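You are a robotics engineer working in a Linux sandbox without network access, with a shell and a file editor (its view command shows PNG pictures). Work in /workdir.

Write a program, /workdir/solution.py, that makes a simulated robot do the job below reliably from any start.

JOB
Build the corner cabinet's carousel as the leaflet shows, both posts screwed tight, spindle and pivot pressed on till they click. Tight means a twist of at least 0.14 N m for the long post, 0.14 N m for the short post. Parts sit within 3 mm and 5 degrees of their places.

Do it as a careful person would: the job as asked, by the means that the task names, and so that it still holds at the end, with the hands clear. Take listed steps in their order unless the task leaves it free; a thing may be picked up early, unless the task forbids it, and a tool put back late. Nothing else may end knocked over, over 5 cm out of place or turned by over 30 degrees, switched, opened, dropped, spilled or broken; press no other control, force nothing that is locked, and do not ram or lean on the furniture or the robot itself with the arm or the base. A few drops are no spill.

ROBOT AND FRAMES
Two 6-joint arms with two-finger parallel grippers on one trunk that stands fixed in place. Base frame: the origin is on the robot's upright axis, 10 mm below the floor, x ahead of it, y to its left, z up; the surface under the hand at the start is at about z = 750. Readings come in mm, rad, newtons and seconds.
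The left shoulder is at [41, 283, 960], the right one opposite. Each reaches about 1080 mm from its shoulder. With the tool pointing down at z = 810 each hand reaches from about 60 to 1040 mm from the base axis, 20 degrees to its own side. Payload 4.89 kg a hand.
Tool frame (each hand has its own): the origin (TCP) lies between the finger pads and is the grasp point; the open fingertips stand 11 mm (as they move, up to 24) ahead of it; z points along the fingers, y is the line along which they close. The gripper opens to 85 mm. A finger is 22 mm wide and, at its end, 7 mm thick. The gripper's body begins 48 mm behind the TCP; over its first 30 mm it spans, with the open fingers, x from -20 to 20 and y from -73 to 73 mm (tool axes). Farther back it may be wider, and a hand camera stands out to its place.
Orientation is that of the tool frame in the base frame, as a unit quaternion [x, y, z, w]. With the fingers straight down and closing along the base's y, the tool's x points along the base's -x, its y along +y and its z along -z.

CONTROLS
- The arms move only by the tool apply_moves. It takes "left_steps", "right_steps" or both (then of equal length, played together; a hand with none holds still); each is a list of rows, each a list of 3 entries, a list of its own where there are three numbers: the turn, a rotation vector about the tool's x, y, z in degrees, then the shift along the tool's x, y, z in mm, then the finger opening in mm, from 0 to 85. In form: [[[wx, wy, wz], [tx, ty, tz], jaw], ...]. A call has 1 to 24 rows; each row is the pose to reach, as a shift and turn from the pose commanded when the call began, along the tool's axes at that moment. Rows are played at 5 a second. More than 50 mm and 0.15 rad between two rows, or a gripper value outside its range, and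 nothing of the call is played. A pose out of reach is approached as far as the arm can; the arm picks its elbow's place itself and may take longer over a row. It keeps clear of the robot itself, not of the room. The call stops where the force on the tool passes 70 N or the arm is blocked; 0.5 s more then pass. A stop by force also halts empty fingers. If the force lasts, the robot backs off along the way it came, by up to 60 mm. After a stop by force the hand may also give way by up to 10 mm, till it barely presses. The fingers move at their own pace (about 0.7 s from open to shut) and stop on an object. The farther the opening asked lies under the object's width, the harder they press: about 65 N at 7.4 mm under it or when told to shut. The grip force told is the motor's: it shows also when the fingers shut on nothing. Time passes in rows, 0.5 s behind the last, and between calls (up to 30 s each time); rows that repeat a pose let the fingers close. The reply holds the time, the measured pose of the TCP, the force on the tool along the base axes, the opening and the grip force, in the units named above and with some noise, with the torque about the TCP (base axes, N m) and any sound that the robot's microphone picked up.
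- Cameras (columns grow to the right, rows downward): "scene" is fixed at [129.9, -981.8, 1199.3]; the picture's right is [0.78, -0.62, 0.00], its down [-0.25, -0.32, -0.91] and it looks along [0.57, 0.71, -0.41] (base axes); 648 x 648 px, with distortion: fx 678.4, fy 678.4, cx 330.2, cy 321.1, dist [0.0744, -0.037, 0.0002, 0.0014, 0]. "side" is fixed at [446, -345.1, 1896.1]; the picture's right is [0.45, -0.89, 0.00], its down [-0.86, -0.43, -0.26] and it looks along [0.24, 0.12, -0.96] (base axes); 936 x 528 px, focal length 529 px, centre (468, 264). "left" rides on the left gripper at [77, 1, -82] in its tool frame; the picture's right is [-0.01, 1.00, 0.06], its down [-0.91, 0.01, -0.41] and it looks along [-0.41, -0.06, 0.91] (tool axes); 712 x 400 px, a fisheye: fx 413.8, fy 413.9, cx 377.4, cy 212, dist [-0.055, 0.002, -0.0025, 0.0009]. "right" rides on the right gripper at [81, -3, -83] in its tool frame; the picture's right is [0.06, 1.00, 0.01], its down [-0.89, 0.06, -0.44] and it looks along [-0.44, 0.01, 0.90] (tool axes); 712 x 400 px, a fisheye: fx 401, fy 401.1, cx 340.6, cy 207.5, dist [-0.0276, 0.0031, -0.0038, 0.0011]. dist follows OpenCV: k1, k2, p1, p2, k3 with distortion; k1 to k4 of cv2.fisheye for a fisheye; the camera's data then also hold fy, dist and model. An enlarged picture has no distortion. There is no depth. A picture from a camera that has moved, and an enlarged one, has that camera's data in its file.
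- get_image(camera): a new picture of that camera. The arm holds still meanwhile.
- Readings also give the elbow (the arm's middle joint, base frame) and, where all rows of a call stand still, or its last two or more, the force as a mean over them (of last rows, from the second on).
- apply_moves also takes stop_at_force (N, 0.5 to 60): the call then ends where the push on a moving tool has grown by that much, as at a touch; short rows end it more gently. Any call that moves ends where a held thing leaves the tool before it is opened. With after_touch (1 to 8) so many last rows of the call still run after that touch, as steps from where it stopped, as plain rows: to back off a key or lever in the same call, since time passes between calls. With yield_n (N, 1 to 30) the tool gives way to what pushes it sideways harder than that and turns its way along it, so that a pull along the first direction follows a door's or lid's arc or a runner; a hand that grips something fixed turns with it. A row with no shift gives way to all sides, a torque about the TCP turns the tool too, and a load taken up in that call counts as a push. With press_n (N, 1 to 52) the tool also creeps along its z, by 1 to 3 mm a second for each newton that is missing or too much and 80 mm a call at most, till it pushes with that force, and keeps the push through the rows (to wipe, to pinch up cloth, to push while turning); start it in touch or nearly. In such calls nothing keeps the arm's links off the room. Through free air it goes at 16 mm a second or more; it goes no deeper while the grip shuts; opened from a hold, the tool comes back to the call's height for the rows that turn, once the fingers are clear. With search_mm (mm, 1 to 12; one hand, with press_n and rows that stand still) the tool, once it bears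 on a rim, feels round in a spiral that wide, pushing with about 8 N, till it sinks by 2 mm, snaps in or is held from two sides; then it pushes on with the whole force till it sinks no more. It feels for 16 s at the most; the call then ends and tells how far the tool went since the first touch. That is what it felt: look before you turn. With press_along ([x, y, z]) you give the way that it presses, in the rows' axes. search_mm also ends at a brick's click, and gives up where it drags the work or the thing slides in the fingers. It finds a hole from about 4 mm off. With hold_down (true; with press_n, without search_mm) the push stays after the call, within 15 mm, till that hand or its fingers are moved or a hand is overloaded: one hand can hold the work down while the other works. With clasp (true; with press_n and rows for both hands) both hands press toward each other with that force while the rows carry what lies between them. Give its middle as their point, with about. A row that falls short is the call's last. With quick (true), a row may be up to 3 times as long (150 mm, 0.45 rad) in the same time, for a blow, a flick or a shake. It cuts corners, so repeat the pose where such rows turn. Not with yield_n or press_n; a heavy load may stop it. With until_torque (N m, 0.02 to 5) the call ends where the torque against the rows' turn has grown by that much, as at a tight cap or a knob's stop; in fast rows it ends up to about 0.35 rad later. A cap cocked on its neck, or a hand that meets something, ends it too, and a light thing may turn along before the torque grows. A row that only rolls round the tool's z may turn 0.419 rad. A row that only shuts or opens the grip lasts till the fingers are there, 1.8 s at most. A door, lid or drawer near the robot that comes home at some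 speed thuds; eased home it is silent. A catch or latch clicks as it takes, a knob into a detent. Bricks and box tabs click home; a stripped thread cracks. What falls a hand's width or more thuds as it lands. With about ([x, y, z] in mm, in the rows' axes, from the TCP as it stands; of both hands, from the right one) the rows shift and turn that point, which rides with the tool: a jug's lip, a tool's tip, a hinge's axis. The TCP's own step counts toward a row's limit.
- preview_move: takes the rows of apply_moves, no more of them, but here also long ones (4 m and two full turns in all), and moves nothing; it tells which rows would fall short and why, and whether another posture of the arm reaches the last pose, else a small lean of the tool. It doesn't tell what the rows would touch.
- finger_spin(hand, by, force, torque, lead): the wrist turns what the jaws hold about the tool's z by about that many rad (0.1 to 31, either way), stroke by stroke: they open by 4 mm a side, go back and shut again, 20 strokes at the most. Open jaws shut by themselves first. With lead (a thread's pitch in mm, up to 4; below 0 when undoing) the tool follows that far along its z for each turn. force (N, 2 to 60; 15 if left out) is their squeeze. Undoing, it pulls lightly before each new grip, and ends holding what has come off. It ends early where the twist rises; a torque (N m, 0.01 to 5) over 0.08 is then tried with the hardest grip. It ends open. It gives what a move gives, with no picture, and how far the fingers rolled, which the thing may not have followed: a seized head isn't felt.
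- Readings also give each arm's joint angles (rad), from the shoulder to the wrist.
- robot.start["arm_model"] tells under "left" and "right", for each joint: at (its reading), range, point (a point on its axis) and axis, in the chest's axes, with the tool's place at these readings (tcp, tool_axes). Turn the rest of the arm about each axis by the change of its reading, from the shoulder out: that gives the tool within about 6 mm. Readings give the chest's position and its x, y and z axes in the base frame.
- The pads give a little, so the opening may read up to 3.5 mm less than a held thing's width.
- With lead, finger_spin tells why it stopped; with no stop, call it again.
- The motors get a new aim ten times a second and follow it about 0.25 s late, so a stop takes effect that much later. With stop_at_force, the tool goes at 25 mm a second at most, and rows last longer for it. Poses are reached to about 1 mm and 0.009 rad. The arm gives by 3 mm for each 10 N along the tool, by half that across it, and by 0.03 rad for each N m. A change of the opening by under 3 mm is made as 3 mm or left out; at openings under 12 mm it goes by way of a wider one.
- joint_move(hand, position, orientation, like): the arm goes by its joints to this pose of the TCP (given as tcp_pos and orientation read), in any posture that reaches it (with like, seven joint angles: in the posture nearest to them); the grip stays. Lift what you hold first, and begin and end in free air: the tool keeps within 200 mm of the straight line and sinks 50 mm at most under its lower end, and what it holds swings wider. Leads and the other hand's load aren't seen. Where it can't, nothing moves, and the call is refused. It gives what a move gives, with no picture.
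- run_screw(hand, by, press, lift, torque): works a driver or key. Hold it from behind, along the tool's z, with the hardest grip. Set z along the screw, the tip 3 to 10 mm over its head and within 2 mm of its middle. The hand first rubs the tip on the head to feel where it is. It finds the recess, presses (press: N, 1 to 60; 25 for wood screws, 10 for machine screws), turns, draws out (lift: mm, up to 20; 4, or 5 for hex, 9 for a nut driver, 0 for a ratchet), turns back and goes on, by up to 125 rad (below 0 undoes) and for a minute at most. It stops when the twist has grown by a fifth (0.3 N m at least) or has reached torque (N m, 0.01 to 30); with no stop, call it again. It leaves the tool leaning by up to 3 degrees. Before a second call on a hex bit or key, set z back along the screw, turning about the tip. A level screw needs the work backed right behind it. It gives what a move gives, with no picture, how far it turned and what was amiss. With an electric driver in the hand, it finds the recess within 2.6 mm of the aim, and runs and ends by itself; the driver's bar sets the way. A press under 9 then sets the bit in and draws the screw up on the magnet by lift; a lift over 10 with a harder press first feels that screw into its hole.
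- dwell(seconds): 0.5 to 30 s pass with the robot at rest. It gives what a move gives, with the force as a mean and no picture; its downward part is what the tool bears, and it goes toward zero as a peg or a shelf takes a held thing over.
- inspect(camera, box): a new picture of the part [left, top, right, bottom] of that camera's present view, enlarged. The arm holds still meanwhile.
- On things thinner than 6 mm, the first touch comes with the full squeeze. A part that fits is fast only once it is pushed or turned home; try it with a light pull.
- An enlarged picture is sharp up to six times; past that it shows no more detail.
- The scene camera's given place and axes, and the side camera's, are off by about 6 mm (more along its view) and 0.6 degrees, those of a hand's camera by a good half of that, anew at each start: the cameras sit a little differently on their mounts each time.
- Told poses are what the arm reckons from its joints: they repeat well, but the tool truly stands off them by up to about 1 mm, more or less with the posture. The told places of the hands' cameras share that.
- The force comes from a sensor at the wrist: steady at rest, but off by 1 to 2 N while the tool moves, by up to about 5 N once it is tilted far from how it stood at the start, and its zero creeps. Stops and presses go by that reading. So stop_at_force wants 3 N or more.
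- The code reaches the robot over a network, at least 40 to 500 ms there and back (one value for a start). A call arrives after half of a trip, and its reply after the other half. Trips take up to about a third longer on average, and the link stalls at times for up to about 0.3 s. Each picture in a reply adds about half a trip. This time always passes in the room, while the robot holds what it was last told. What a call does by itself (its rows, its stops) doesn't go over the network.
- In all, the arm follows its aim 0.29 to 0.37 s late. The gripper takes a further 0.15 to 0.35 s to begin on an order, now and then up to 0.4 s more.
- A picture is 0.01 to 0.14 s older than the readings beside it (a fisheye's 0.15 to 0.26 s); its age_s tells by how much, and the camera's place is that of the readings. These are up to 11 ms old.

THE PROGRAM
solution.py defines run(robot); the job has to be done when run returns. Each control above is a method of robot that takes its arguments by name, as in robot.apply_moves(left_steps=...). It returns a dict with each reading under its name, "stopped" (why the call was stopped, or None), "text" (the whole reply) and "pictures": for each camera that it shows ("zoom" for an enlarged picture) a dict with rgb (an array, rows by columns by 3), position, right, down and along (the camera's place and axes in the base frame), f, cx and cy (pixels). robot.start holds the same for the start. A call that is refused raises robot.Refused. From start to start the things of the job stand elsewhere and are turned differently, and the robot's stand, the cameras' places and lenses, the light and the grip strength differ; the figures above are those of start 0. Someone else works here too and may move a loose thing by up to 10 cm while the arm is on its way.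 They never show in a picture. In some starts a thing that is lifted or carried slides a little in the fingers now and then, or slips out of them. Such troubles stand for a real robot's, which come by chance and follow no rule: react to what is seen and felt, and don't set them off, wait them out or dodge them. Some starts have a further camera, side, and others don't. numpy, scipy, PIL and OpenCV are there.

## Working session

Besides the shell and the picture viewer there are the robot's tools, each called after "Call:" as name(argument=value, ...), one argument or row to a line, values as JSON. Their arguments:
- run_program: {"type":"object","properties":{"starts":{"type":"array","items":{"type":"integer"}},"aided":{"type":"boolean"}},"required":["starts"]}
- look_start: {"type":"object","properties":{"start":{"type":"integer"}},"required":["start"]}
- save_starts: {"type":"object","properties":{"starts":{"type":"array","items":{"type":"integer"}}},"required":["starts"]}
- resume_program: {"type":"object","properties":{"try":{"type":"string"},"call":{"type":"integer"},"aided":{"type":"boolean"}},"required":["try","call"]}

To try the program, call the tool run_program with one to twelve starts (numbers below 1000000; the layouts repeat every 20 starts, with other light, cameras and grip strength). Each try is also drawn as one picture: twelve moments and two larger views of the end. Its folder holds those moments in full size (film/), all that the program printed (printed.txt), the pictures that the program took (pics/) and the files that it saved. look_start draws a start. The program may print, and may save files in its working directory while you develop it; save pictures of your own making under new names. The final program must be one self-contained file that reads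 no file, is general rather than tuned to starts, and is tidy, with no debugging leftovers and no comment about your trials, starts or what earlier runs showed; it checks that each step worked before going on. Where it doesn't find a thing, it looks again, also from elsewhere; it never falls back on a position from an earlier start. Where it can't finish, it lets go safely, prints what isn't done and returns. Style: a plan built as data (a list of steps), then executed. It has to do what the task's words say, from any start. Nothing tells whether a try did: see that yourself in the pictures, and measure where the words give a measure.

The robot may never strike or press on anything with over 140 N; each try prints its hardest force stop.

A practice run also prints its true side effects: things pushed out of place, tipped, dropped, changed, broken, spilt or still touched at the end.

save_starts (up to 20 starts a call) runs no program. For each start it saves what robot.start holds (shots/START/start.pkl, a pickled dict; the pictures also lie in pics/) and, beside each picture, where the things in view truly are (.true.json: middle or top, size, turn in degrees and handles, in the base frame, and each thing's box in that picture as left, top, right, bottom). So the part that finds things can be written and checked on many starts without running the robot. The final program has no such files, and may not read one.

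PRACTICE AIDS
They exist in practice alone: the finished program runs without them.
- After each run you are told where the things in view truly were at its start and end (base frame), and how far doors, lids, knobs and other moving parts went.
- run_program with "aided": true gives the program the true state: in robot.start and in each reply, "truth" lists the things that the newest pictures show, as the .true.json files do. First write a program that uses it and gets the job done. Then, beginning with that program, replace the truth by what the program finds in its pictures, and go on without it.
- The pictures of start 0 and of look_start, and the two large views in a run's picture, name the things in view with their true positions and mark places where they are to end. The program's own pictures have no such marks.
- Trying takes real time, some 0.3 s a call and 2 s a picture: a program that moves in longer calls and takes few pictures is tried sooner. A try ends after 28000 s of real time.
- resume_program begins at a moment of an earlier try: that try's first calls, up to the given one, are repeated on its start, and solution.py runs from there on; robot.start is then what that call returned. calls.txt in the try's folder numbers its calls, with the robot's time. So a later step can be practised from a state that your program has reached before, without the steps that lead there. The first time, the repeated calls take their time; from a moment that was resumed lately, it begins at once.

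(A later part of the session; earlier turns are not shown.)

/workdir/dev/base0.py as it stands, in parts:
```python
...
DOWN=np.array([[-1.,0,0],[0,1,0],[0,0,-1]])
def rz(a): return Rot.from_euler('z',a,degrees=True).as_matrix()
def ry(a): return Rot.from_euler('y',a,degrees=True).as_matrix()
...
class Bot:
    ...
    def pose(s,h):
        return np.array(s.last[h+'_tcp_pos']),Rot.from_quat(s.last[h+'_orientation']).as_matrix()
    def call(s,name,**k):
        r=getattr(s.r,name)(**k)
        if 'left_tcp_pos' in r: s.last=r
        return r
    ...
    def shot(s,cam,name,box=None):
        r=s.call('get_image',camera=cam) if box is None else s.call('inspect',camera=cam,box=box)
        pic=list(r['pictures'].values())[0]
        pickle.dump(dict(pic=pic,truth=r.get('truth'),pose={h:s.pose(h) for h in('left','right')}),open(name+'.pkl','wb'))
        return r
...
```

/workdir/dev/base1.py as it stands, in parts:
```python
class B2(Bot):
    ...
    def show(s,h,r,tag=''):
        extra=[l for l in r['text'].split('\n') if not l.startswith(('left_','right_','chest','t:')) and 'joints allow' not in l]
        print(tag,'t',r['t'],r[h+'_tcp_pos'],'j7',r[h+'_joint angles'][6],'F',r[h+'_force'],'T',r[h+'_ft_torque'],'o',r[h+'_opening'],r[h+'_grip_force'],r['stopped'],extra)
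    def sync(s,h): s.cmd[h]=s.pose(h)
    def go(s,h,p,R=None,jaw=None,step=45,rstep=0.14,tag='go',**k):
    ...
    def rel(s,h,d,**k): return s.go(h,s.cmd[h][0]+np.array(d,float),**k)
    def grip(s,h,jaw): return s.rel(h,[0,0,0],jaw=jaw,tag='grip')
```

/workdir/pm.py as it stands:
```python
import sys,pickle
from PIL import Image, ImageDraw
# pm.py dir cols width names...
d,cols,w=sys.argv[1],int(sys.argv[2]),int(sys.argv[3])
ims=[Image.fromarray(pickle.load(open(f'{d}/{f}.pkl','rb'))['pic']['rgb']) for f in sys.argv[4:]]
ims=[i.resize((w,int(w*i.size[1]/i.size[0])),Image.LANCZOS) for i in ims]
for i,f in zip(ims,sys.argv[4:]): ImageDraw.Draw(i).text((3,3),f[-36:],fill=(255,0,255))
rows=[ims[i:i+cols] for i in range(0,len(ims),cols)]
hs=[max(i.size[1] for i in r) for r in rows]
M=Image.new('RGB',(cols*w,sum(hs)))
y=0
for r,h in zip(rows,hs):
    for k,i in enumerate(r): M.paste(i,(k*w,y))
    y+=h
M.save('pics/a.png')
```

```bash
cd /workdir; cut -c1-400 runs/004_start0/printed.txt | head -20; python3 pm.py runs/004_start0 4 400 h0 s0 s1 s2 s3 s4 s5 s7
```

```text
go t 3.2 [640.8, -429.7, 899.9] j7 -2.135 F [-0.8, 1.7, -2.1] T [-0.02, -0.09, -0.02] o 85.3 0.0 None []
go t 6.1 [905.9, 251.8, 979.7] j7 0.038 F [0.2, 0.4, 0.9] T [-0.04, 0.03, 0.01] o 50.4 0.1 None []
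go t 7.4 [905.6, 251.0, 895.8] j7 0.038 F [-0.1, -0.2, 0.7] T [0.02, 0.0, 0.0] o 50.4 0.1 None []
grip t 9.1 [905.5, 251.1, 895.2] j7 0.038 F [0.3, -0.8, 0.4] T [-0.03, 0.03, 0.01] o 23.2 65.1 None []
go t 10.2 [905.5, 251.1, 895.2] j7 0.038 F [0.3, -0.8, 0.4] T [-0.05, 0.03, 0.0] o 23.2 64.7 None []
go t 11.9 [905.4, 251.3, 925.0] j7 0.038 F [-0.4, 0.4, -2.4] T [-0.06, -0.06, 0.0] o 23.2 64.7 None []
go t 13.6 [799.8, 150.9, 1009.2] j7 0.176 F [0.4, 0.7, -2.3] T [-0.08, 0.07, 0.01] o 23.2 64.7 None []
go t 17.0 [647.6, -163.6, 1009.6] j7 0.616 F [-0.3, 0.2, -2.3] T [-0.04, -0.04, 0.01] o 23.2 64.5 None []
go t 19.1 [646.7, -164.1, 939.6] j7 0.618 F [0.2, -0.2, -1.7] T [0.02, 0.03, 0.0] o 23.2 64.8 None []
down t 24.2 [647.4, -164.1, 927.8] j7 0.62 F [0.2, -0.5, -1.9] T [0.04, 0.02, 0.01] o 23.2 64.5 stopped in row 17 (left hand): the force on the tool changed by as much as was asked; the commanded pose now lies on the row's line, as far along as the tool got ["stopped in row 17 (left hand): the force on the tool changed by as much as was asked; the commanded pose now lies on the row's line, as far 
go t 25.3 [647.4, -164.2, 927.8] j7 0.62 F [0.6, -0.2, -2.8] T [0.05, 0.1, 0.03] o 23.2 64.6 None []
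turn t 27.7 [646.3, -165.2, 927.4] j7 -0.689 F [-1.2, -2.1, 4.0] T [0.03, 0.03, 0.03] o 23.2 64.3 None []
turn t 29.6 [645.6, -164.8, 927.1] j7 -1.998 F [-1.8, -1.7, 2.3] T [0.0, 0.02, 0.03] o 23.2 64.3 None []
spin t 92.4 [646.7, -164.4, 923.8] j7 -2.693 F [-0.2, 0.2, -0.3] T [-0.03, -0.04, 0.01] o 34.9 0.1 None ['fingers rolled: 16.406', 'strokes: 6']
[{'name': 'carousel base', 'centre': [647.0, -163.0, 771.0], 'size': [186.0, 186.0, 43.0], 'yaw': 101.0, 'tilt': 0, 'foot_top_z': [750.0, 793.0]}]
spin t 152.1 [646.1, -163.5, 921.8] j7 0.442 F [0.2, 0.3, -0.1] T [-0.05, 0.02, 0.01] o 35.1 0.0 the twist at the wrist rose to the torque asked for ['fingers rolled: 10.28', 'strokes: 6', 'stopped: the twist at the wrist rose to the torque asked for']
[{'name': 'carousel base', 'centre': [647.0, -163.0, 771.0], 'size': [186.0, 186.0, 43.0], 'yaw': 90.0, 'tilt': 0, 'foot_top_z': [750.0, 793.0]}]
spin t 165.2 [645.7, -163.2, 921.9] j7 0.354 F [-0.3, 0.1, -0.5] T [-0.01, -0.05, 0.0] o 34.9 0.2 the twist at the wrist rose to the torque asked for ['fingers rolled: 0.017', 'strokes: 2', 'stopped: the twist at the wrist rose to the torque asked for']
[{'name': 'carousel base', 'centre': [647.0, -163.0, 771.0], 'size': [186.0, 186.0, 43.0], 'yaw': 89.0, 'tilt': 0, 'foot_top_z': [750.0, 793.0]}]
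spin t 178.4 [645.8, -163.0, 921.9] j7 0.225 F [0.3, 0.1, 0.0] T [-0.02, 0.04, 0.01] o 34.9 0.1 the twist at the wrist rose to the torque asked for ['fingers rolled: 0.017', 'strokes: 2', 'stopped: the twist at the wrist rose to the torque asked for']
```

View /workdir/pics/a.png

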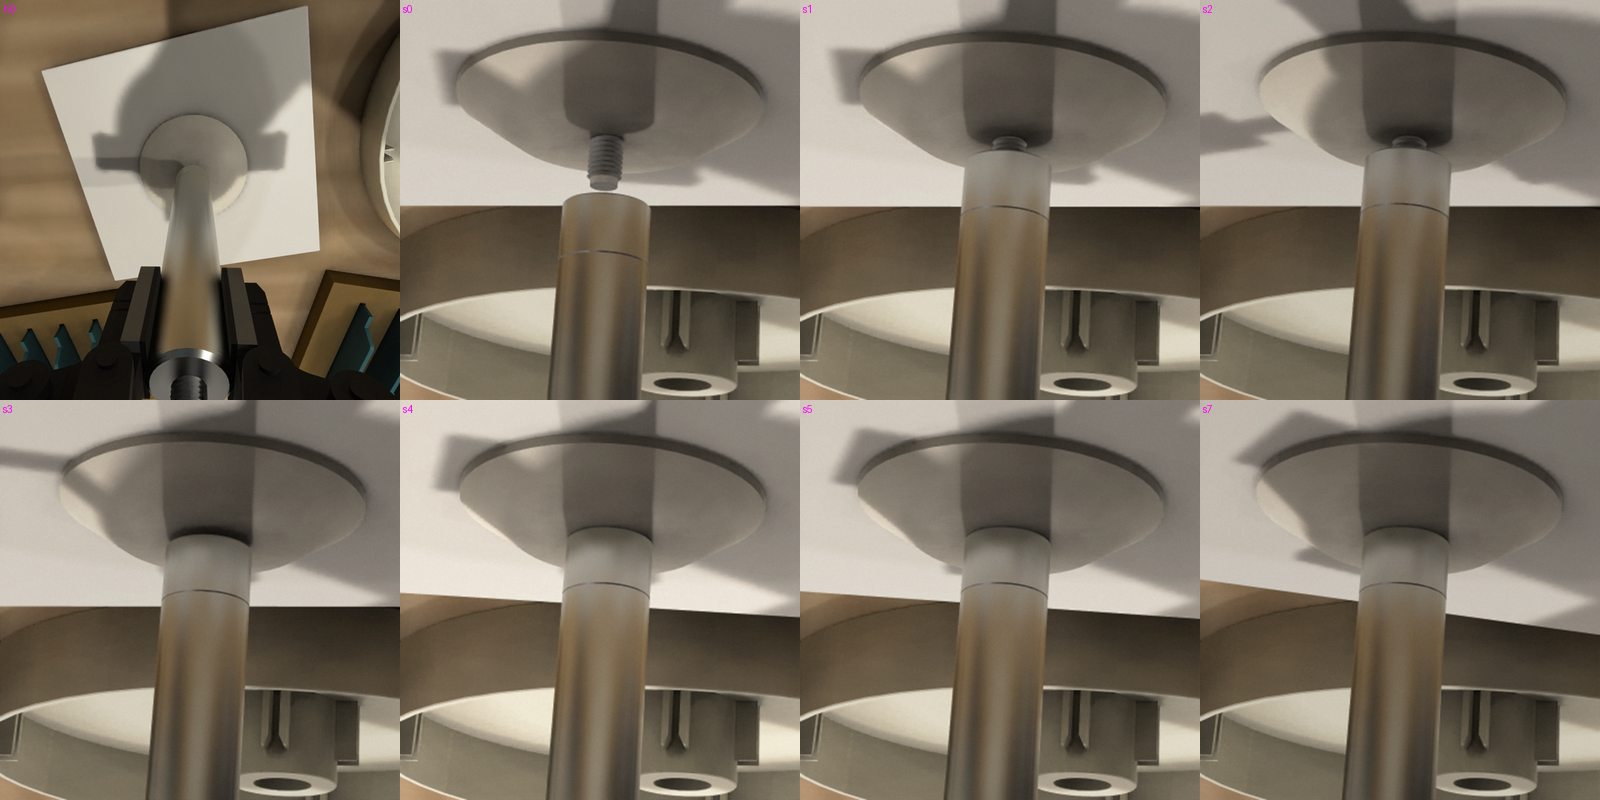

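```bash
cd /workdir; sed -n 12,19p runs/004_start0/calls.txt; cat > dev/e4.py <<'E'
def run(robot):
    b=B2(robot); h='left'; b.jaw[h]=0
    def T(name,near):
        t=min([t for t in b.last['truth'] if name in t['name']],key=lambda t:np.linalg.norm(np.array(t['centre'][:2])-near[:2])); print('   ',t['name'],t['centre'],t['yaw'],t['tilt'],t['foot_top_z']); return t
    def turn(deg,per,**k):
        n=int(np.ceil(abs(deg)/per)); r=b.call('apply_moves',left_steps=[[[0,0,deg*i/n],[0,0,0],b.jaw[h]] for i in range(1,n+1)],**k); b.show(h,r,f'turn{deg}'); b.sync(h); return r
    for i in range(7):
        b.grip(h,36); j=b.last['left_joint angles'][6]; turn(-round(np.degrees(2.9-j)),23); b.grip(h,0)
        r=turn(330,15,press_n=12,until_torque=0.1); T('base',[0,0])
        if r['stopped']: break
    for i in range(14):
        turn(3,1,press_n=40,hold_down=True); T('base',[0,0])
    b.grip(h,50); c=b.pose(h)[0].copy(); b.rel(h,[0,0,80])
    R=ry(-37)@DOWN; off=R@np.array([3,0,16.])
    P=np.array(T('bearing',[809,144])['centre']); P[2]=776.5
    b.go(h,[750,144,1000],R,jaw=64); b.go(h,P-off+[0,0,30]); b.go(h,P-off,step=4,stop_at_force=6); b.grip(h,0); b.rel(h,[0,0,0]); b.shot(h,'ring0',[230,200,530,400])
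    b.rel(h,[0,0,200]); b.go(h,np.r_[c[:2],980]-off); T('bearing',c)
    b.go(h,np.r_[c[:2],950]-off); b.shot(h,'ring1',[230,200,530,400]);b.shot('scene','ring2',[120,150,360,380]); T('bearing',c)
    b.go(h,np.r_[c[:2],925]-off,step=2,stop_at_force=6); T('bearing',c)
    b.go(h,np.r_[c[:2],782]-off,step=8,stop_at_force=6); T('bearing',c); b.shot('scene','ring3',[120,150,360,380])
    b.grip(h,64); b.rel(h,[-40,0,15]); b.rel(h,[0,0,170]); T('bearing',c)
    t=T('shelf',[611,96]); P=np.array(t['centre']); P[2]=776
    R=rz(t['yaw']+45)@ry(-37)@DOWN; off=R@np.array([0,0,10.])
    b.go(h,P-off+[0,0,200],R,jaw=66); b.go(h,P-off+[0,0,30]); b.go(h,P-off,step=4,stop_at_force=6); b.grip(h,0); b.rel(h,[0,0,0]); b.shot(h,'sh0',[130,100,630,400]); T('carousel shelf',P)
    b.rel(h,[0,0,220],step=25); T('carousel shelf',P); b.go(h,np.r_[c[:2],996]-off,step=30); T('carousel shelf',c); b.shot(h,'sh1',[130,100,630,400]); b.shot('scene','sh2',[120,50,400,380])
    b.go(h,np.r_[c[:2],945]-off,step=3,stop_at_force=6); T('carousel shelf',c)
    b.go(h,np.r_[c[:2],810]-off,step=8,stop_at_force=6); T('carousel shelf',c); b.shot('scene','sh3',[120,150,360,380])
    b.grip(h,66); b.rel(h,R@np.array([0,0,-50.])); b.rel(h,[0,0,150]); T('carousel shelf',c); T('base',c); b.shot(h,'sh4',[130,0,630,400])
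E
cat dev/base0.py dev/base1.py dev/e4.py > solution.py
```

```text
12 24.2 s apply_moves
13 25.3 s apply_moves
14 25.6 s inspect
15 27.7 s apply_moves
16 29.6 s apply_moves
17 29.9 s inspect
18 92.4 s finger_spin
19 92.7 s inspect
```

Call:
resume_program(
  try="004_start0",
  call=17,
  aided=true,
)

```text
start 0: the program ran to its end; ended at 194 s after 78 calls; force stops 2, the hardest at 88 N; side effects: none; picture: runs/005_start0/film.png
truly, at the start (base frame, mm): carousel base middle [647.0, -164.0, 771.0], turned 101.0 degrees; thrust bearing middle [809.0, 144.0, 775.0], turned 42.0 degrees; carousel shelf middle [611.0, 96.0, 769.0], turned -79.0 degrees; shelf divider middle [825.0, -18.0, 779.0], turned 171.0 degrees; shelf divider middle [831.0, 16.0, 779.0], turned 171.0 degrees; shelf divider middle [836.0, 51.0, 779.0], turned 171.0 degrees; shelf divider middle [841.0, 86.0, 779.0], turned 171.0 degrees; lock ring middle [878.0, 135.0, 776.0], turned 173.0 degrees; spacer sleeve middle [831.0, 262.0, 800.0], turned 54.0 degrees; thrust bearing middle [839.0, -430.0, 775.0], turned 7.0 degrees; carousel shelf middle [626.0, -502.0, 769.0], turned -17.0 degrees; shelf divider middle [851.0, -251.0, 779.0], turned -168.0 degrees; shelf divider middle [858.0, -285.0, 779.0], turned -168.0 degrees; shelf divider middle [866.0, -320.0, 779.0], turned -168.0 degrees; shelf divider middle [873.0, -355.0, 779.0], turned -168.0 degrees; lock ring middle [909.0, -399.0, 776.0], turned 111.0 degrees
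truly, at the end (base frame, mm): carousel base middle [643.0, -173.0, 771.0], turned 98.0 degrees; thrust bearing middle [809.0, 144.0, 775.0], turned 43.0 degrees; carousel shelf middle [642.0, -173.0, 798.0], turned -80.0 degrees; shelf divider middle [825.0, -18.0, 779.0], turned 171.0 degrees; shelf divider middle [830.0, 17.0, 779.0], turned 171.0 degrees; shelf divider middle [836.0, 52.0, 779.0], turned 171.0 degrees; shelf divider middle [841.0, 87.0, 779.0], turned 171.0 degrees; lock ring middle [878.0, 135.0, 776.0], turned 173.0 degrees; spacer sleeve middle [831.0, 262.0, 800.0], turned 54.0 degrees; thrust bearing middle [839.0, -430.0, 775.0], turned 7.0 degrees; carousel shelf middle [626.0, -502.0, 769.0], turned -17.0 degrees; shelf divider middle [851.0, -251.0, 779.0], turned -168.0 degrees; shelf divider middle [858.0, -285.0, 779.0], turned -168.0 degrees; shelf divider middle [866.0, -320.0, 779.0], turned -168.0 degrees; shelf divider middle [873.0, -355.0, 779.0], turned -168.0 degrees; lock ring middle [909.0, -399.0, 776.0], turned 111.0 degrees
.9, 784.2] j7 -0.29 F [-0.8, -1.3, -0.7] T [0.05, -0.15, 0.13] o 67.2 0.0 None ['stops so far: 2, the hardest at 88 N']
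grip t 175.3 [605.7, 99.3, 784.8] j7 -0.29 F [-1.7, 0.4, 2.3] T [-0.43, -0.16, 0.1] o 44.0 64.2 None ['stops so far: 2, the hardest at 88 N']
go t 176.4 [606.0, 99.7, 784.8] j7 -0.291 F [-0.4, -0.5, -1.2] T [0.02, 0.0, 0.05] o 44.0 64.6 None ['stops so far: 2, the hardest at 88 N']
    carousel shelf [611.0, 97.0, 769.0] -79.0 0 [750.0, 788.0]
go t 179.6 [606.3, 99.0, 1004.2] j7 -0.29 F [-0.3, -1.6, -3.8] T [0.05, -0.17, 0.13] o 44.0 64.0 None ['stops so far: 2, the hardest at 88 N']
    carousel shelf [611.0, 96.0, 988.0] -79.0 0 [970.0, 1007.0]
go t 182.5 [638.1, -172.2, 1003.0] j7 0.04 F [-1.0, -1.2, -3.8] T [0.02, -0.23, 0.14] o 44.0 64.1 None ['stops so far: 2, the hardest at 88 N']
    carousel shelf [643.0, -175.0, 987.0] -79.0 0 [968.0, 1006.0]
go t 187.0 [638.4, -171.5, 972.4] j7 0.04 F [-0.4, -2.1, -3.3] T [0.13, -0.14, 0.16] o 44.0 64.0 stopped in row 14 (left hand): the force on the tool changed by as much as was asked; the commanded pose now lies on the row's line, as far along as the tool got ['stops so far: 2, the hardest at 88 N', "stopped in row 14 (left hand): the force on the tool changed by as much as was asked; the commanded pose now lies on the row's line, as far along as the tool got"]
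    carousel shelf [644.0, -174.0, 956.0] -79.0 0 [937.0, 975.0]
go t 188.3 [638.3, -171.2, 972.2] j7 0.04 F [-0.3, -1.8, -3.6] T [0.1, -0.14, 0.15] o 44.0 63.4 stopped in row 2 (left hand): the force on the tool changed by as much as was asked; the commanded pose now lies on the row's line, as far along as the tool got ['stops so far: 2, the hardest at 88 N', "stopped in row 2 (left hand): the force on the tool changed by as much as was asked; the commanded pose now lies on the row's line, as far along as the tool got"]
    carousel shelf [644.0, -174.0, 956.0] -79.0 0 [937.0, 975.0]
grip t 190.5 [638.3, -171.3, 972.1] j7 0.04 F [-0.1, -1.4, -1.9] T [0.02, -0.16, 0.11] o 66.4 0.0 None ['stops so far: 2, the hardest at 88 N']
go t 191.8 [613.6, -154.7, 1011.2] j7 0.042 F [-0.7, -2.1, -1.6] T [0.12, -0.22, 0.18] o 66.4 0.0 None ['stops so far: 2, the hardest at 88 N']
go t 193.5 [613.1, -154.5, 1161.6] j7 0.042 F [-0.8, -2.0, -1.4] T [0.11, -0.19, 0.19] o 66.4 0.0 None ['stops so far: 2, the hardest at 88 N']
    carousel shelf [642.0, -173.0, 798.0] -80.0 0 [780.0, 817.0]
    carousel base [643.0, -173.0, 771.0] 98.0 0 [750.0, 793.0]
```

```bash
cd /workdir; R=$(ls -d runs/005*); cut -c1-210 $R/printed.txt | grep -v "^grip.*o 3[56]" | head -92; python3 pm.py $R 4 450 ring0 ring1 ring2 ring3 sh0 sh2 sh3 sh4
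```

```text
turn-281 t 35.5 [646.6, -164.0, 925.1] j7 2.913 F [-0.2, 0.5, 0.0] T [-0.08, -0.04, 0.0] o 36.0 0.0 None []
grip t 37.1 [646.3, -164.3, 925.2] j7 2.911 F [-1.5, -0.7, -0.1] T [-0.08, -0.02, 0.0] o 23.2 64.7 None []
turn330 t 42.9 [646.5, -164.2, 923.8] j7 -2.854 F [-1.8, 0.8, 11.0] T [0.04, 0.14, 0.03] o 23.2 64.7 None []
    carousel base [647.0, -164.0, 771.0] 101.0 0 [750.0, 793.0]
turn-330 t 48.6 [647.0, -164.1, 917.8] j7 2.906 F [-0.2, 0.3, -0.2] T [-0.04, -0.03, 0.01] o 36.0 0.1 None []
grip t 50.4 [646.8, -164.3, 917.9] j7 2.902 F [-0.9, -0.8, 0.0] T [-0.07, 0.06, 0.0] o 22.8 64.5 None []
turn330 t 55.6 [647.0, -164.2, 916.6] j7 -2.85 F [-2.1, 0.4, 10.8] T [0.09, 0.12, 0.03] o 22.8 65.6 None []
    carousel base [647.0, -163.0, 771.0] 101.0 0 [750.0, 793.0]
turn-329 t 61.6 [646.9, -164.0, 910.8] j7 2.89 F [-0.4, 0.2, -0.1] T [-0.03, -0.06, 0.01] o 36.0 0.2 None []
grip t 63.3 [646.7, -164.1, 910.8] j7 2.887 F [-0.8, -0.2, 0.1] T [-0.04, -0.03, 0.01] o 23.2 65.1 None []
turn330 t 68.6 [646.7, -164.4, 909.3] j7 -2.868 F [-1.3, 1.5, 10.7] T [0.01, 0.18, 0.03] o 23.2 64.7 None []
    carousel base [647.0, -163.0, 771.0] 101.0 0 [750.0, 793.0]
turn-330 t 74.4 [646.8, -164.3, 906.8] j7 2.892 F [-3.0, 2.4, 8.0] T [-0.1, -0.16, -0.03] o 36.0 0.1 None []
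grip t 76.1 [646.8, -164.4, 906.9] j7 2.894 F [-0.4, -0.3, 7.2] T [-0.04, -0.04, 0.03] o 23.2 64.5 None []
turn330 t 81.4 [647.3, -164.5, 905.6] j7 -2.864 F [-1.8, 1.0, 11.1] T [0.1, 0.1, 0.03] o 23.2 64.6 None []
    carousel base [647.0, -163.0, 771.0] 101.0 0 [750.0, 793.0]
turn-330 t 87.2 [647.4, -164.7, 906.9] j7 2.889 F [0.0, 0.0, 11.8] T [0.0, -0.01, -0.03] o 36.0 0.1 None []
grip t 88.9 [647.4, -165.0, 906.9] j7 2.887 F [0.6, -1.0, 13.6] T [-0.02, 0.19, -0.02] o 23.2 65.0 None []
turn330 t 95.8 [647.5, -164.5, 905.5] j7 -2.868 F [-0.1, -0.4, 12.3] T [-0.11, -0.04, 0.05] o 23.2 64.2 None []
    carousel base [647.0, -163.0, 771.0] 101.0 0 [750.0, 793.0]
turn-330 t 101.7 [647.3, -164.9, 906.8] j7 2.892 F [0.0, 0.7, 13.5] T [-0.07, 0.02, -0.03] o 36.0 0.2 None []
grip t 103.4 [647.2, -164.9, 906.8] j7 2.892 F [-0.1, 0.3, 14.1] T [-0.09, 0.07, -0.02] o 23.2 64.7 None []
turn330 t 108.7 [647.3, -164.3, 905.7] j7 -2.866 F [1.5, -1.0, 10.6] T [0.02, 0.16, 0.05] o 23.2 64.2 None []
    carousel base [647.0, -163.0, 771.0] 101.0 0 [750.0, 793.0]
turn-330 t 114.5 [647.2, -164.8, 906.8] j7 2.89 F [0.1, -0.2, 13.8] T [0.01, 0.02, -0.02] o 36.0 0.1 None []
grip t 116.2 [647.1, -164.9, 906.8] j7 2.894 F [0.1, 0.3, 14.0] T [-0.03, 0.05, -0.02] o 23.2 64.3 None []
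turn330 t 121.5 [647.4, -164.4, 905.6] j7 -2.866 F [1.0, -1.1, 12.4] T [0.07, 0.14, 0.02] o 23.2 64.3 None []
    carousel base [647.0, -163.0, 771.0] 101.0 0 [750.0, 793.0]
turn3 t 123.0 [647.4, -164.5, 905.5] j7 -2.916 F [-2.0, 1.6, 37.5] T [0.32, 0.44, 0.03] o 23.2 65.1 None []
    carousel base [647.0, -163.0, 771.0] 101.0 0 [750.0, 793.0]
turn3 t 124.5 [647.4, -164.5, 905.5] j7 -2.974 F [-2.3, 2.3, 40.8] T [0.32, 0.49, 0.03] o 23.2 64.7 None []
    carousel base [647.0, -163.0, 771.0] 101.0 0 [750.0, 793.0]
turn3 t 126.0 [647.4, -164.5, 905.5] j7 -3.025 F [-2.2, 2.4, 41.0] T [0.31, 0.52, 0.04] o 23.2 64.6 None []
    carousel base [647.0, -163.0, 771.0] 101.0 0 [750.0, 793.0]
turn3 t 127.5 [647.4, -164.7, 905.5] j7 -3.06 F [-2.2, 4.9, 40.6] T [0.15, 0.3, 0.03] o 23.2 65.0 None ['left hand out of reach, approached as far as the arm can: row 3 (row 3: joint 6 at its end (1 is at the s
    carousel base [647.0, -163.0, 771.0] 101.0 0 [750.0, 793.0]
turn3 t 128.6 [647.4, -164.7, 905.5] j7 -3.06 F [-1.3, 7.2, 40.9] T [0.13, 0.27, 0.0] o 23.2 65.1 None ['left hand out of reach, approached as far as the arm can: row 1 (row 1: joint 6 at its end (1 is at the s
    carousel base [647.0, -164.0, 771.0] 101.0 0 [750.0, 793.0]
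turn3 t 129.7 [647.4, -164.7, 905.5] j7 -3.06 F [-1.0, 6.8, 41.0] T [-0.04, 0.38, -0.01] o 23.2 64.3 None ['left hand out of reach, approached as far as the arm can: row 1 (row 1: joint 6 at its end (1 is at th
    carousel base [647.0, -164.0, 771.0] 101.0 0 [750.0, 793.0]
turn3 t 130.8 [647.7, -165.6, 905.4] j7 -3.063 F [-0.2, 6.0, 41.9] T [0.17, 0.61, 0.02] o 23.2 65.0 None ['left hand out of reach, approached as far as the arm can: row 1 (row 1: joint 6 at its end (1 is at the
    carousel base [647.0, -164.0, 771.0] 100.0 0 [750.0, 793.0]
turn3 t 131.9 [647.1, -166.4, 905.5] j7 -3.063 F [7.2, 13.0, 38.6] T [1.48, -0.59, 0.0] o 23.2 64.8 None ['left hand out of reach, approached as far as the arm can: row 1 (row 1: joint 6 at its end (1 is at the
    carousel base [647.0, -165.0, 771.0] 100.0 0 [750.0, 793.0]
turn3 t 133.0 [646.3, -167.9, 905.5] j7 -3.06 F [9.5, 16.2, 38.3] T [-1.02, 1.49, 0.0] o 23.2 64.4 None ['left hand out of reach, approached as far as the arm can: row 1 (row 1: joint 6 at its end (1 is at the 
    carousel base [646.0, -167.0, 771.0] 99.0 0 [750.0, 793.0]
turn3 t 134.1 [645.8, -168.8, 905.5] j7 -3.06 F [13.9, 12.4, 32.2] T [-0.23, 0.48, 0.02] o 23.2 64.4 None ['left hand out of reach, approached as far as the arm can: row 1 (row 1: joint 6 at its end (1 is at th
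    carousel base [645.0, -168.0, 771.0] 99.0 0 [750.0, 793.0]
turn3 t 135.2 [645.1, -170.0, 905.3] j7 -3.063 F [0.6, 5.9, 41.2] T [-0.06, 0.49, 0.03] o 23.2 65.2 None ['left hand out of reach, approached as far as the arm can: row 1 (row 1: joint 6 at its end (1 is at the
    carousel base [645.0, -169.0, 771.0] 99.0 0 [750.0, 793.0]
turn3 t 136.3 [644.6, -171.3, 905.4] j7 -3.063 F [2.0, 5.3, 40.7] T [0.53, -0.04, -0.03] o 23.2 64.1 None ['left hand out of reach, approached as far as the arm can: row 1 (row 1: joint 6 at its end (1 is at th
    carousel base [644.0, -170.0, 771.0] 98.0 0 [750.0, 793.0]
turn3 t 137.4 [643.8, -172.7, 905.2] j7 -3.06 F [1.7, 5.7, 41.0] T [-0.08, 0.56, 0.03] o 23.2 64.7 None ['left hand out of reach, approached as far as the arm can: row 1 (row 1: joint 6 at its end (1 is at the 
    carousel base [643.0, -171.0, 771.0] 98.0 0 [750.0, 793.0]
turn3 t 138.5 [643.2, -173.5, 905.4] j7 -3.061 F [6.3, 9.8, 39.7] T [1.54, -0.88, -0.05] o 23.2 64.9 None ['left hand out of reach, approached as far as the arm can: row 1 (row 1: joint 6 at its end (1 is at th
    carousel base [643.0, -172.0, 771.0] 98.0 0 [750.0, 793.0]
grip t 140.0 [643.1, -174.6, 905.4] j7 -3.061 F [6.0, 6.2, 40.1] T [-0.26, 0.36, -0.01] o 50.0 0.0 None []
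go t 141.5 [639.5, -175.3, 962.2] j7 -3.056 F [-0.1, -0.2, -0.6] T [0.01, -0.01, 0.0] o 50.0 0.1 None []
    thrust bearing [809.0, 144.0, 775.0] 43.0 0 [770.0, 780.0]
go t 143.2 [639.6, -175.3, 962.2] j7 -3.056 F [0.0, 0.2, -0.8] T [-0.02, -0.01, 0.0] o 64.0 0.1 None ['left hand out of reach, approached as far as the arm can: row 1 (row 1: joint 6 at its end (1 is at the sho
go t 144.8 [670.2, -194.4, 870.2] j7 -3.06 F [-1.3, 0.8, 3.2] T [-0.04, -0.03, 0.01] o 64.0 0.1 stopped in row 5 (left hand): the force on the tool passed its limit at 74 N (the readings are from after the stop
go t 146.2 [670.8, -192.6, 870.2] j7 -3.061 F [0.1, 1.9, 3.3] T [-0.09, 0.09, -0.04] o 64.0 0.1 stopped in row 3 (left hand): the force on the tool changed by as much as was asked; the commanded pose now lies o
grip t 148.1 [670.5, -193.1, 870.2] j7 -3.061 F [1.1, 1.9, 2.9] T [-0.11, 0.19, -0.04] o 0.0 52.0 None ['stops so far: 1, the hardest at 74 N']
go t 149.2 [670.5, -193.1, 870.2] j7 -3.061 F [0.9, 1.6, 3.0] T [-0.07, 0.15, -0.04] o 0.0 52.3 None ['stops so far: 1, the hardest at 74 N']
go t 151.6 [668.8, -193.1, 1031.8] j7 -3.061 F [0.1, 0.3, -0.4] T [-0.04, 0.0, 0.01] o 0.0 52.2 None ['left hand out of reach, approached as far as the arm can: row 5 (row 5: joint 3, 6 at its end (1 is at the 
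go t 153.1 [640.9, -178.1, 977.8] j7 -3.056 F [20.0, -12.0, 33.6] T [-0.09, -0.33, -0.08] o 0.0 52.5 None ['stops so far: 1, the hardest at 74 N']
    thrust bearing [839.0, -430.0, 775.0] 7.0 0 [770.0, 780.0]
go t 154.3 [641.1, -178.5, 978.3] j7 -3.054 F [-0.9, -3.1, 5.8] T [-0.21, 0.05, 0.02] o 0.4 0.0 stopped in row 1 (left hand): the force on the tool passed its limit at 88 N (the readings are from after the stop
    thrust bearing [839.0, -430.0, 775.0] 7.0 0 [770.0, 780.0]
go t 156.8 [642.0, -177.2, 978.1] j7 -3.054 F [0.9, 0.1, 0.8] T [-0.02, 0.03, 0.01] o 0.0 0.4 stopped in row 4 (left hand): the force on the tool changed by as much as was asked; the commanded pose now lies on 
    thrust bearing [839.0, -430.0, 775.0] 7.0 0 [770.0, 780.0]
go t 158.0 [641.8, -177.9, 978.1] j7 -3.056 F [-0.4, 0.5, 0.9] T [0.01, 0.0, 0.01] o 0.0 0.1 stopped in row 2 (left hand): the force on the tool changed by as much as was asked; the commanded pose now lies on t
    thrust bearing [839.0, -430.0, 775.0] 7.0 0 [770.0, 780.0]
grip t 160.4 [642.7, -178.4, 978.3] j7 -3.056 F [-0.1, 0.2, -0.6] T [-0.03, -0.02, 0.01] o 64.0 0.0 None ['stops so far: 2, the hardest at 88 N']
go t 161.5 [602.3, -178.0, 992.7] j7 -3.025 F [0.1, -0.1, -0.6] T [0.02, 0.01, 0.01] o 64.0 0.1 None ['stops so far: 2, the hardest at 88 N']
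go t 163.2 [601.8, -179.1, 1163.3] j7 -3.025 F [-0.7, 0.2, -0.9] T [-0.03, -0.1, 0.0] o 64.0 0.1 None ['stops so far: 2, the hardest at 88 N']
    thrust bearing [839.0, -430.0, 775.0] 7.0 0 [770.0, 780.0]
    carousel shelf [611.0, 96.0, 769.0] -79.0 0 [750.0, 787.0]
go t 168.7 [606.2, 98.9, 984.0] j7 -0.288 F [-0.4, -2.1, -1.4] T [0.12, -0.16, 0.17] o 67.2 0.0 None ['stops so far: 2, the hardest at 88 N']
go t 170.4 [605.9, 98.9, 814.0] j7 -0.29 F [-0.4, -2.0, -0.8] T [0.13, -0.13, 0.17] o 67.2 0.0 None ['stops so far: 2, the hardest at 88 N']
go t 172.9 [606.4, 98.9, 784.2] j7 -0.29 F [-0.8, -1.3, -0.7] T [0.05, -0.15, 0.13] o 67.2 0.0 None ['stops so far: 2, the hardest at 88 N']
grip t 175.3 [605.7, 99.3, 784.8] j7 -0.29 F [-1.7, 0.4, 2.3] T [-0.43, -0.16, 0.1] o 44.0 64.2 None ['stops so far: 2, the hardest at 88 N']
go t 176.4 [606.0, 99.7, 784.8] j7 -0.291 F [-0.4, -0.5, -1.2] T [0.02, 0.0, 0.05] o 44.0 64.6 None ['stops so far: 2, the hardest at 88 N']
    carousel shelf [611.0, 97.0, 769.0] -79.0 0 [750.0, 788.0]
go t 179.6 [606.3, 99.0, 1004.2] j7 -0.29 F [-0.3, -1.6, -3.8] T [0.05, -0.17, 0.13] o 44.0 64.0 None ['stops so far: 2, the hardest at 88 N']
    carousel shelf [611.0, 96.0, 988.0] -79.0 0 [970.0, 1007.0]
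go t 182.5 [638.1, -172.2, 1003.0] j7 0.04 F [-1.0, -1.2, -3.8] T [0.02, -0.23, 0.14] o 44.0 64.1 None ['stops so far: 2, the hardest at 88 N']
    carousel shelf [643.0, -175.0, 987.0] -79.0 0 [968.0, 1006.0]
go t 187.0 [638.4, -171.5, 972.4] j7 0.04 F [-0.4, -2.1, -3.3] T [0.13, -0.14, 0.16] o 44.0 64.0 stopped in row 14 (left hand): the force on the tool changed by as much as was asked; the commanded pose now lies
    carousel shelf [644.0, -174.0, 956.0] -79.0 0 [937.0, 975.0]
go t 188.3 [638.3, -171.2, 972.2] j7 0.04 F [-0.3, -1.8, -3.6] T [0.1, -0.14, 0.15] o 44.0 63.4 stopped in row 2 (left hand): the force on the tool changed by as much as was asked; the commanded pose now lies o
    carousel shelf [644.0, -174.0, 956.0] -79.0 0 [937.0, 975.0]
```

View /workdir/pics/a.png

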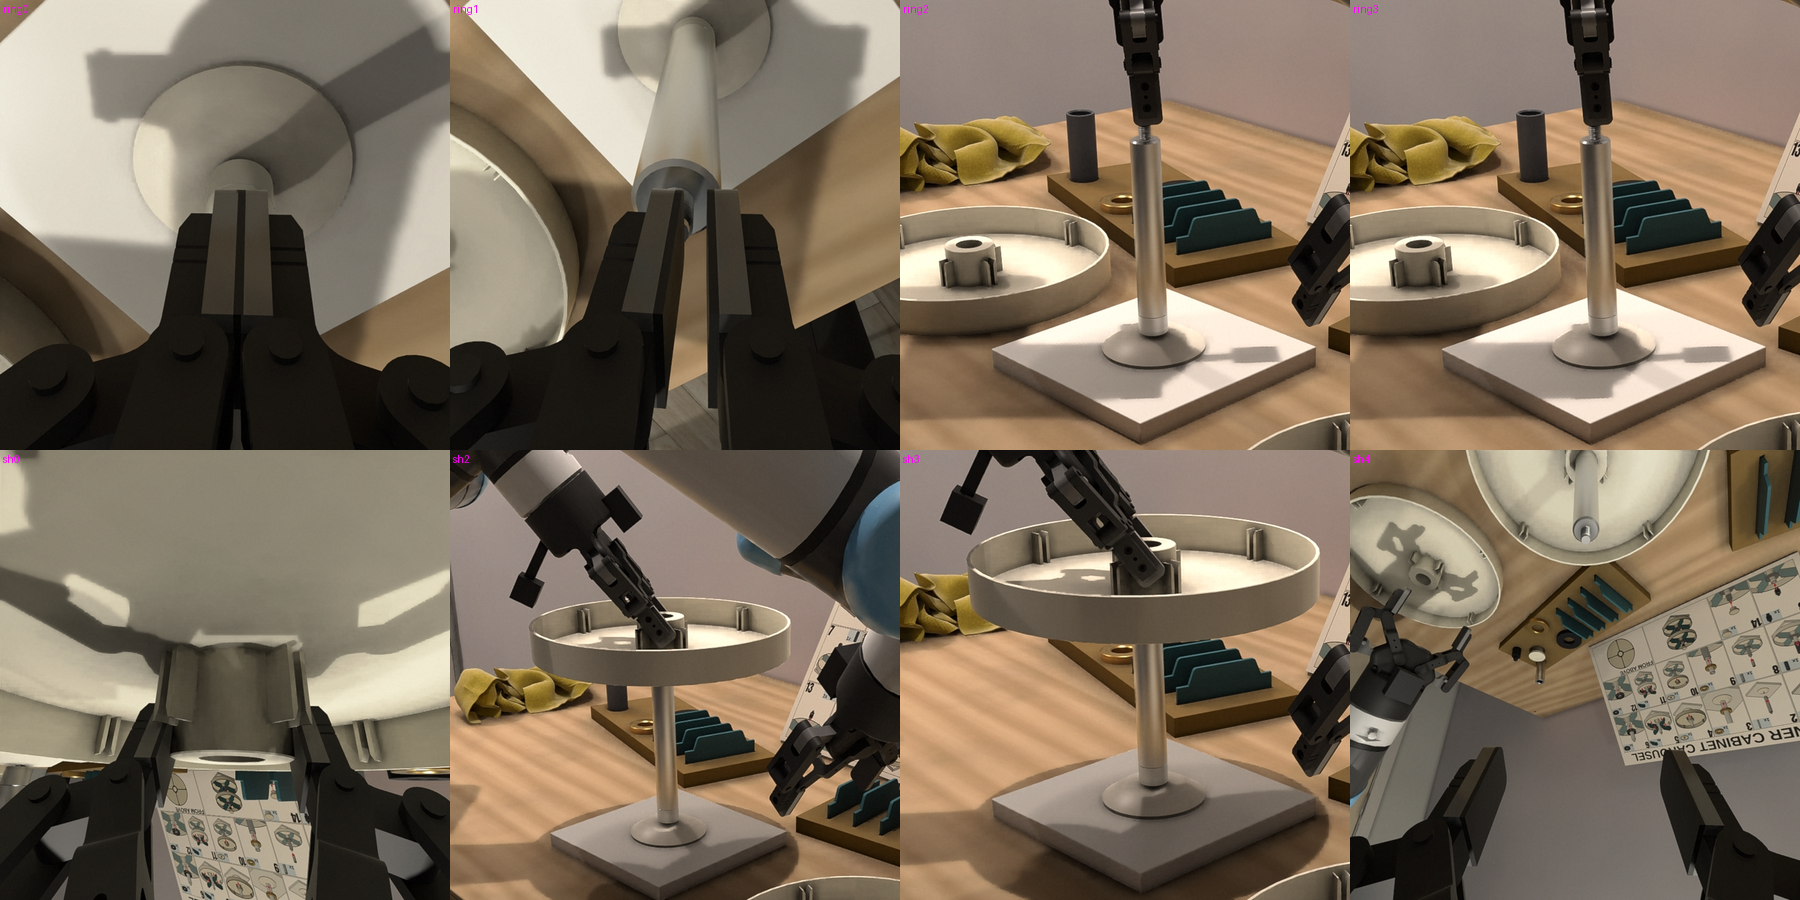

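```bash
cd /workdir
cat > dev/tr.py <<'E'
import json,glob,numpy as np
def truth(s):
    seen={}
    for f in glob.glob(f'/workdir/shots/{s}/pics/*.true.json'):
        for t in json.load(open(f))['things']: seen[(t['name'],tuple(t['centre']))]=t
    return list(seen.values())
if __name__=='__main__':
  for s in range(20):
    T=truth(s); sh=sorted([np.array(t['centre'][:2]) for t in T if t['name']=='carousel shelf'],key=lambda p:p[1])
    o=(sh[0]+sh[1])/2; u=(sh[1]-sh[0]); L=np.linalg.norm(u); u/=L; v=np.array([u[1],-u[0]])
    f=lambda n:[(int((np.array(t['centre'][:2])-o)@v),int((np.array(t['centre'][:2])-o)@u)) for t in T if t['name']==n]
    print(s,o,int(L),int(np.degrees(np.arctan2(v[1],v[0]))),f('carousel base'),f('lock ring'),f('spacer sleeve'))
E
python3 dev/tr.py
cat > dev/e5.py <<'E'
def run(robot):
    b=B2(robot); b.show=lambda *a:None
    T=robot.start['truth']
    for h,sg in(('left',1),('right',-1)):
        b.go(h,[450,sg*280-60,1200],DOWN); b.shot(h,h+'_wide',[0,0,712,300])
    sh=sorted([np.array(t['centre'][:2]) for t in T if t['name']=='carousel shelf'],key=lambda p:p[1])
    o=(sh[0]+sh[1])/2; u=(sh[1]-sh[0]); u/=np.linalg.norm(u); v=np.array([u[1],-u[0]]); yaw=np.degrees(np.arctan2(v[1],v[0]))
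    for h,sg in(('left',1),('right',-1)):
        c=o+v*190+u*sg*250
        b.go(h,[*c,1120],rz(yaw)@DOWN); b.shot(h,h+'_tray',[130,0,580,330])
        b.shot(h,h+'_trayA',[130,30,400,300]);b.shot(h,h+'_trayB',[310,30,580,300])
E
cat dev/base0.py dev/base1.py dev/e5.py > solution.py
```

```text
0 [ 618.5 -203. ] 598 1 [(29, 38)] [(267, 331), (285, -203)] [(224, 459)]
1 [ 588. -106.] 596 11 [(-12, -10)] [(354, 262), (351, -255)] [(184, 273)]
2 [532.5 -82.5] 559 12 [(47, -9)] [(259, 278), (323, -254)] [(175, 364)]
3 [ 550.5 -185. ] 701 11 [(67, 4)] [(321, 273), (350, -270)] [(286, 415)]
4 [534.5 -63.5] 665 -4 [(37, 2)] [(309, 261), (296, -317)] [(249, 360)]
5 [591.5  17.5] 616 5 [(-25, 12)] [(294, 280), (340, -279)] [(219, 388)]
6 [ 407.  -228.5] 724 -6 [(40, 6)] [(313, 312), (345, -248)] [(240, 416)]
7 [ 471.  -204.5] 723 -2 [(-10, 34)] [(297, 346), (329, -214)] [(220, 431)]
8 [ 539.  -268.5] 656 -16 [(32, 39)] [(327, 307), (334, -241)] [(234, 426)]
9 [ 522.  -277.5] 602 -14 [(-20, 23)] [(281, 355), (336, -193)] [(194, 457)]
10 [ 571. -102.] 686 2 [(30, -4)] [(345, 312), (322, -247)] [(284, 432)]
11 [618. -78.] 764 13 [(-7, 61)] [(274, 350), (293, -220)] [(207, 444)]
12 [533.  -58.5] 648 10 [(10, 28)] [(340, 315), (361, -246)] [(208, 239)]
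13 [ 522. -312.] 782 -8 [(-22, 38)] [(326, 314), (322, -241)] [(274, 433)]
14 [539.  -8.] 645 16 [(-12, 18)] [(349, 309), (335, -269)] [(261, 408)]
15 [ 434.  -156.5] 738 -12 [(48, -39)] [(340, 297), (361, -276)] [(284, 411)]
16 [ 432.5 -171. ] 716 0 [(-14, 75)] [(293, 373), (338, -208)] [(206, 463)]
17 [630. -74.] 640 15 [(28, -16)] [(349, 264), (272, -283)] [(314, 394)]
18 [462.5  49.5] 611 12 [(-15, 15)] [(330, 251), (329, -291)] [(272, 374)]
19 [ 517.5 -252.5] 674 -10 [(-73, -15)] [(285, 303), (304, -295)] [(204, 398)]
```

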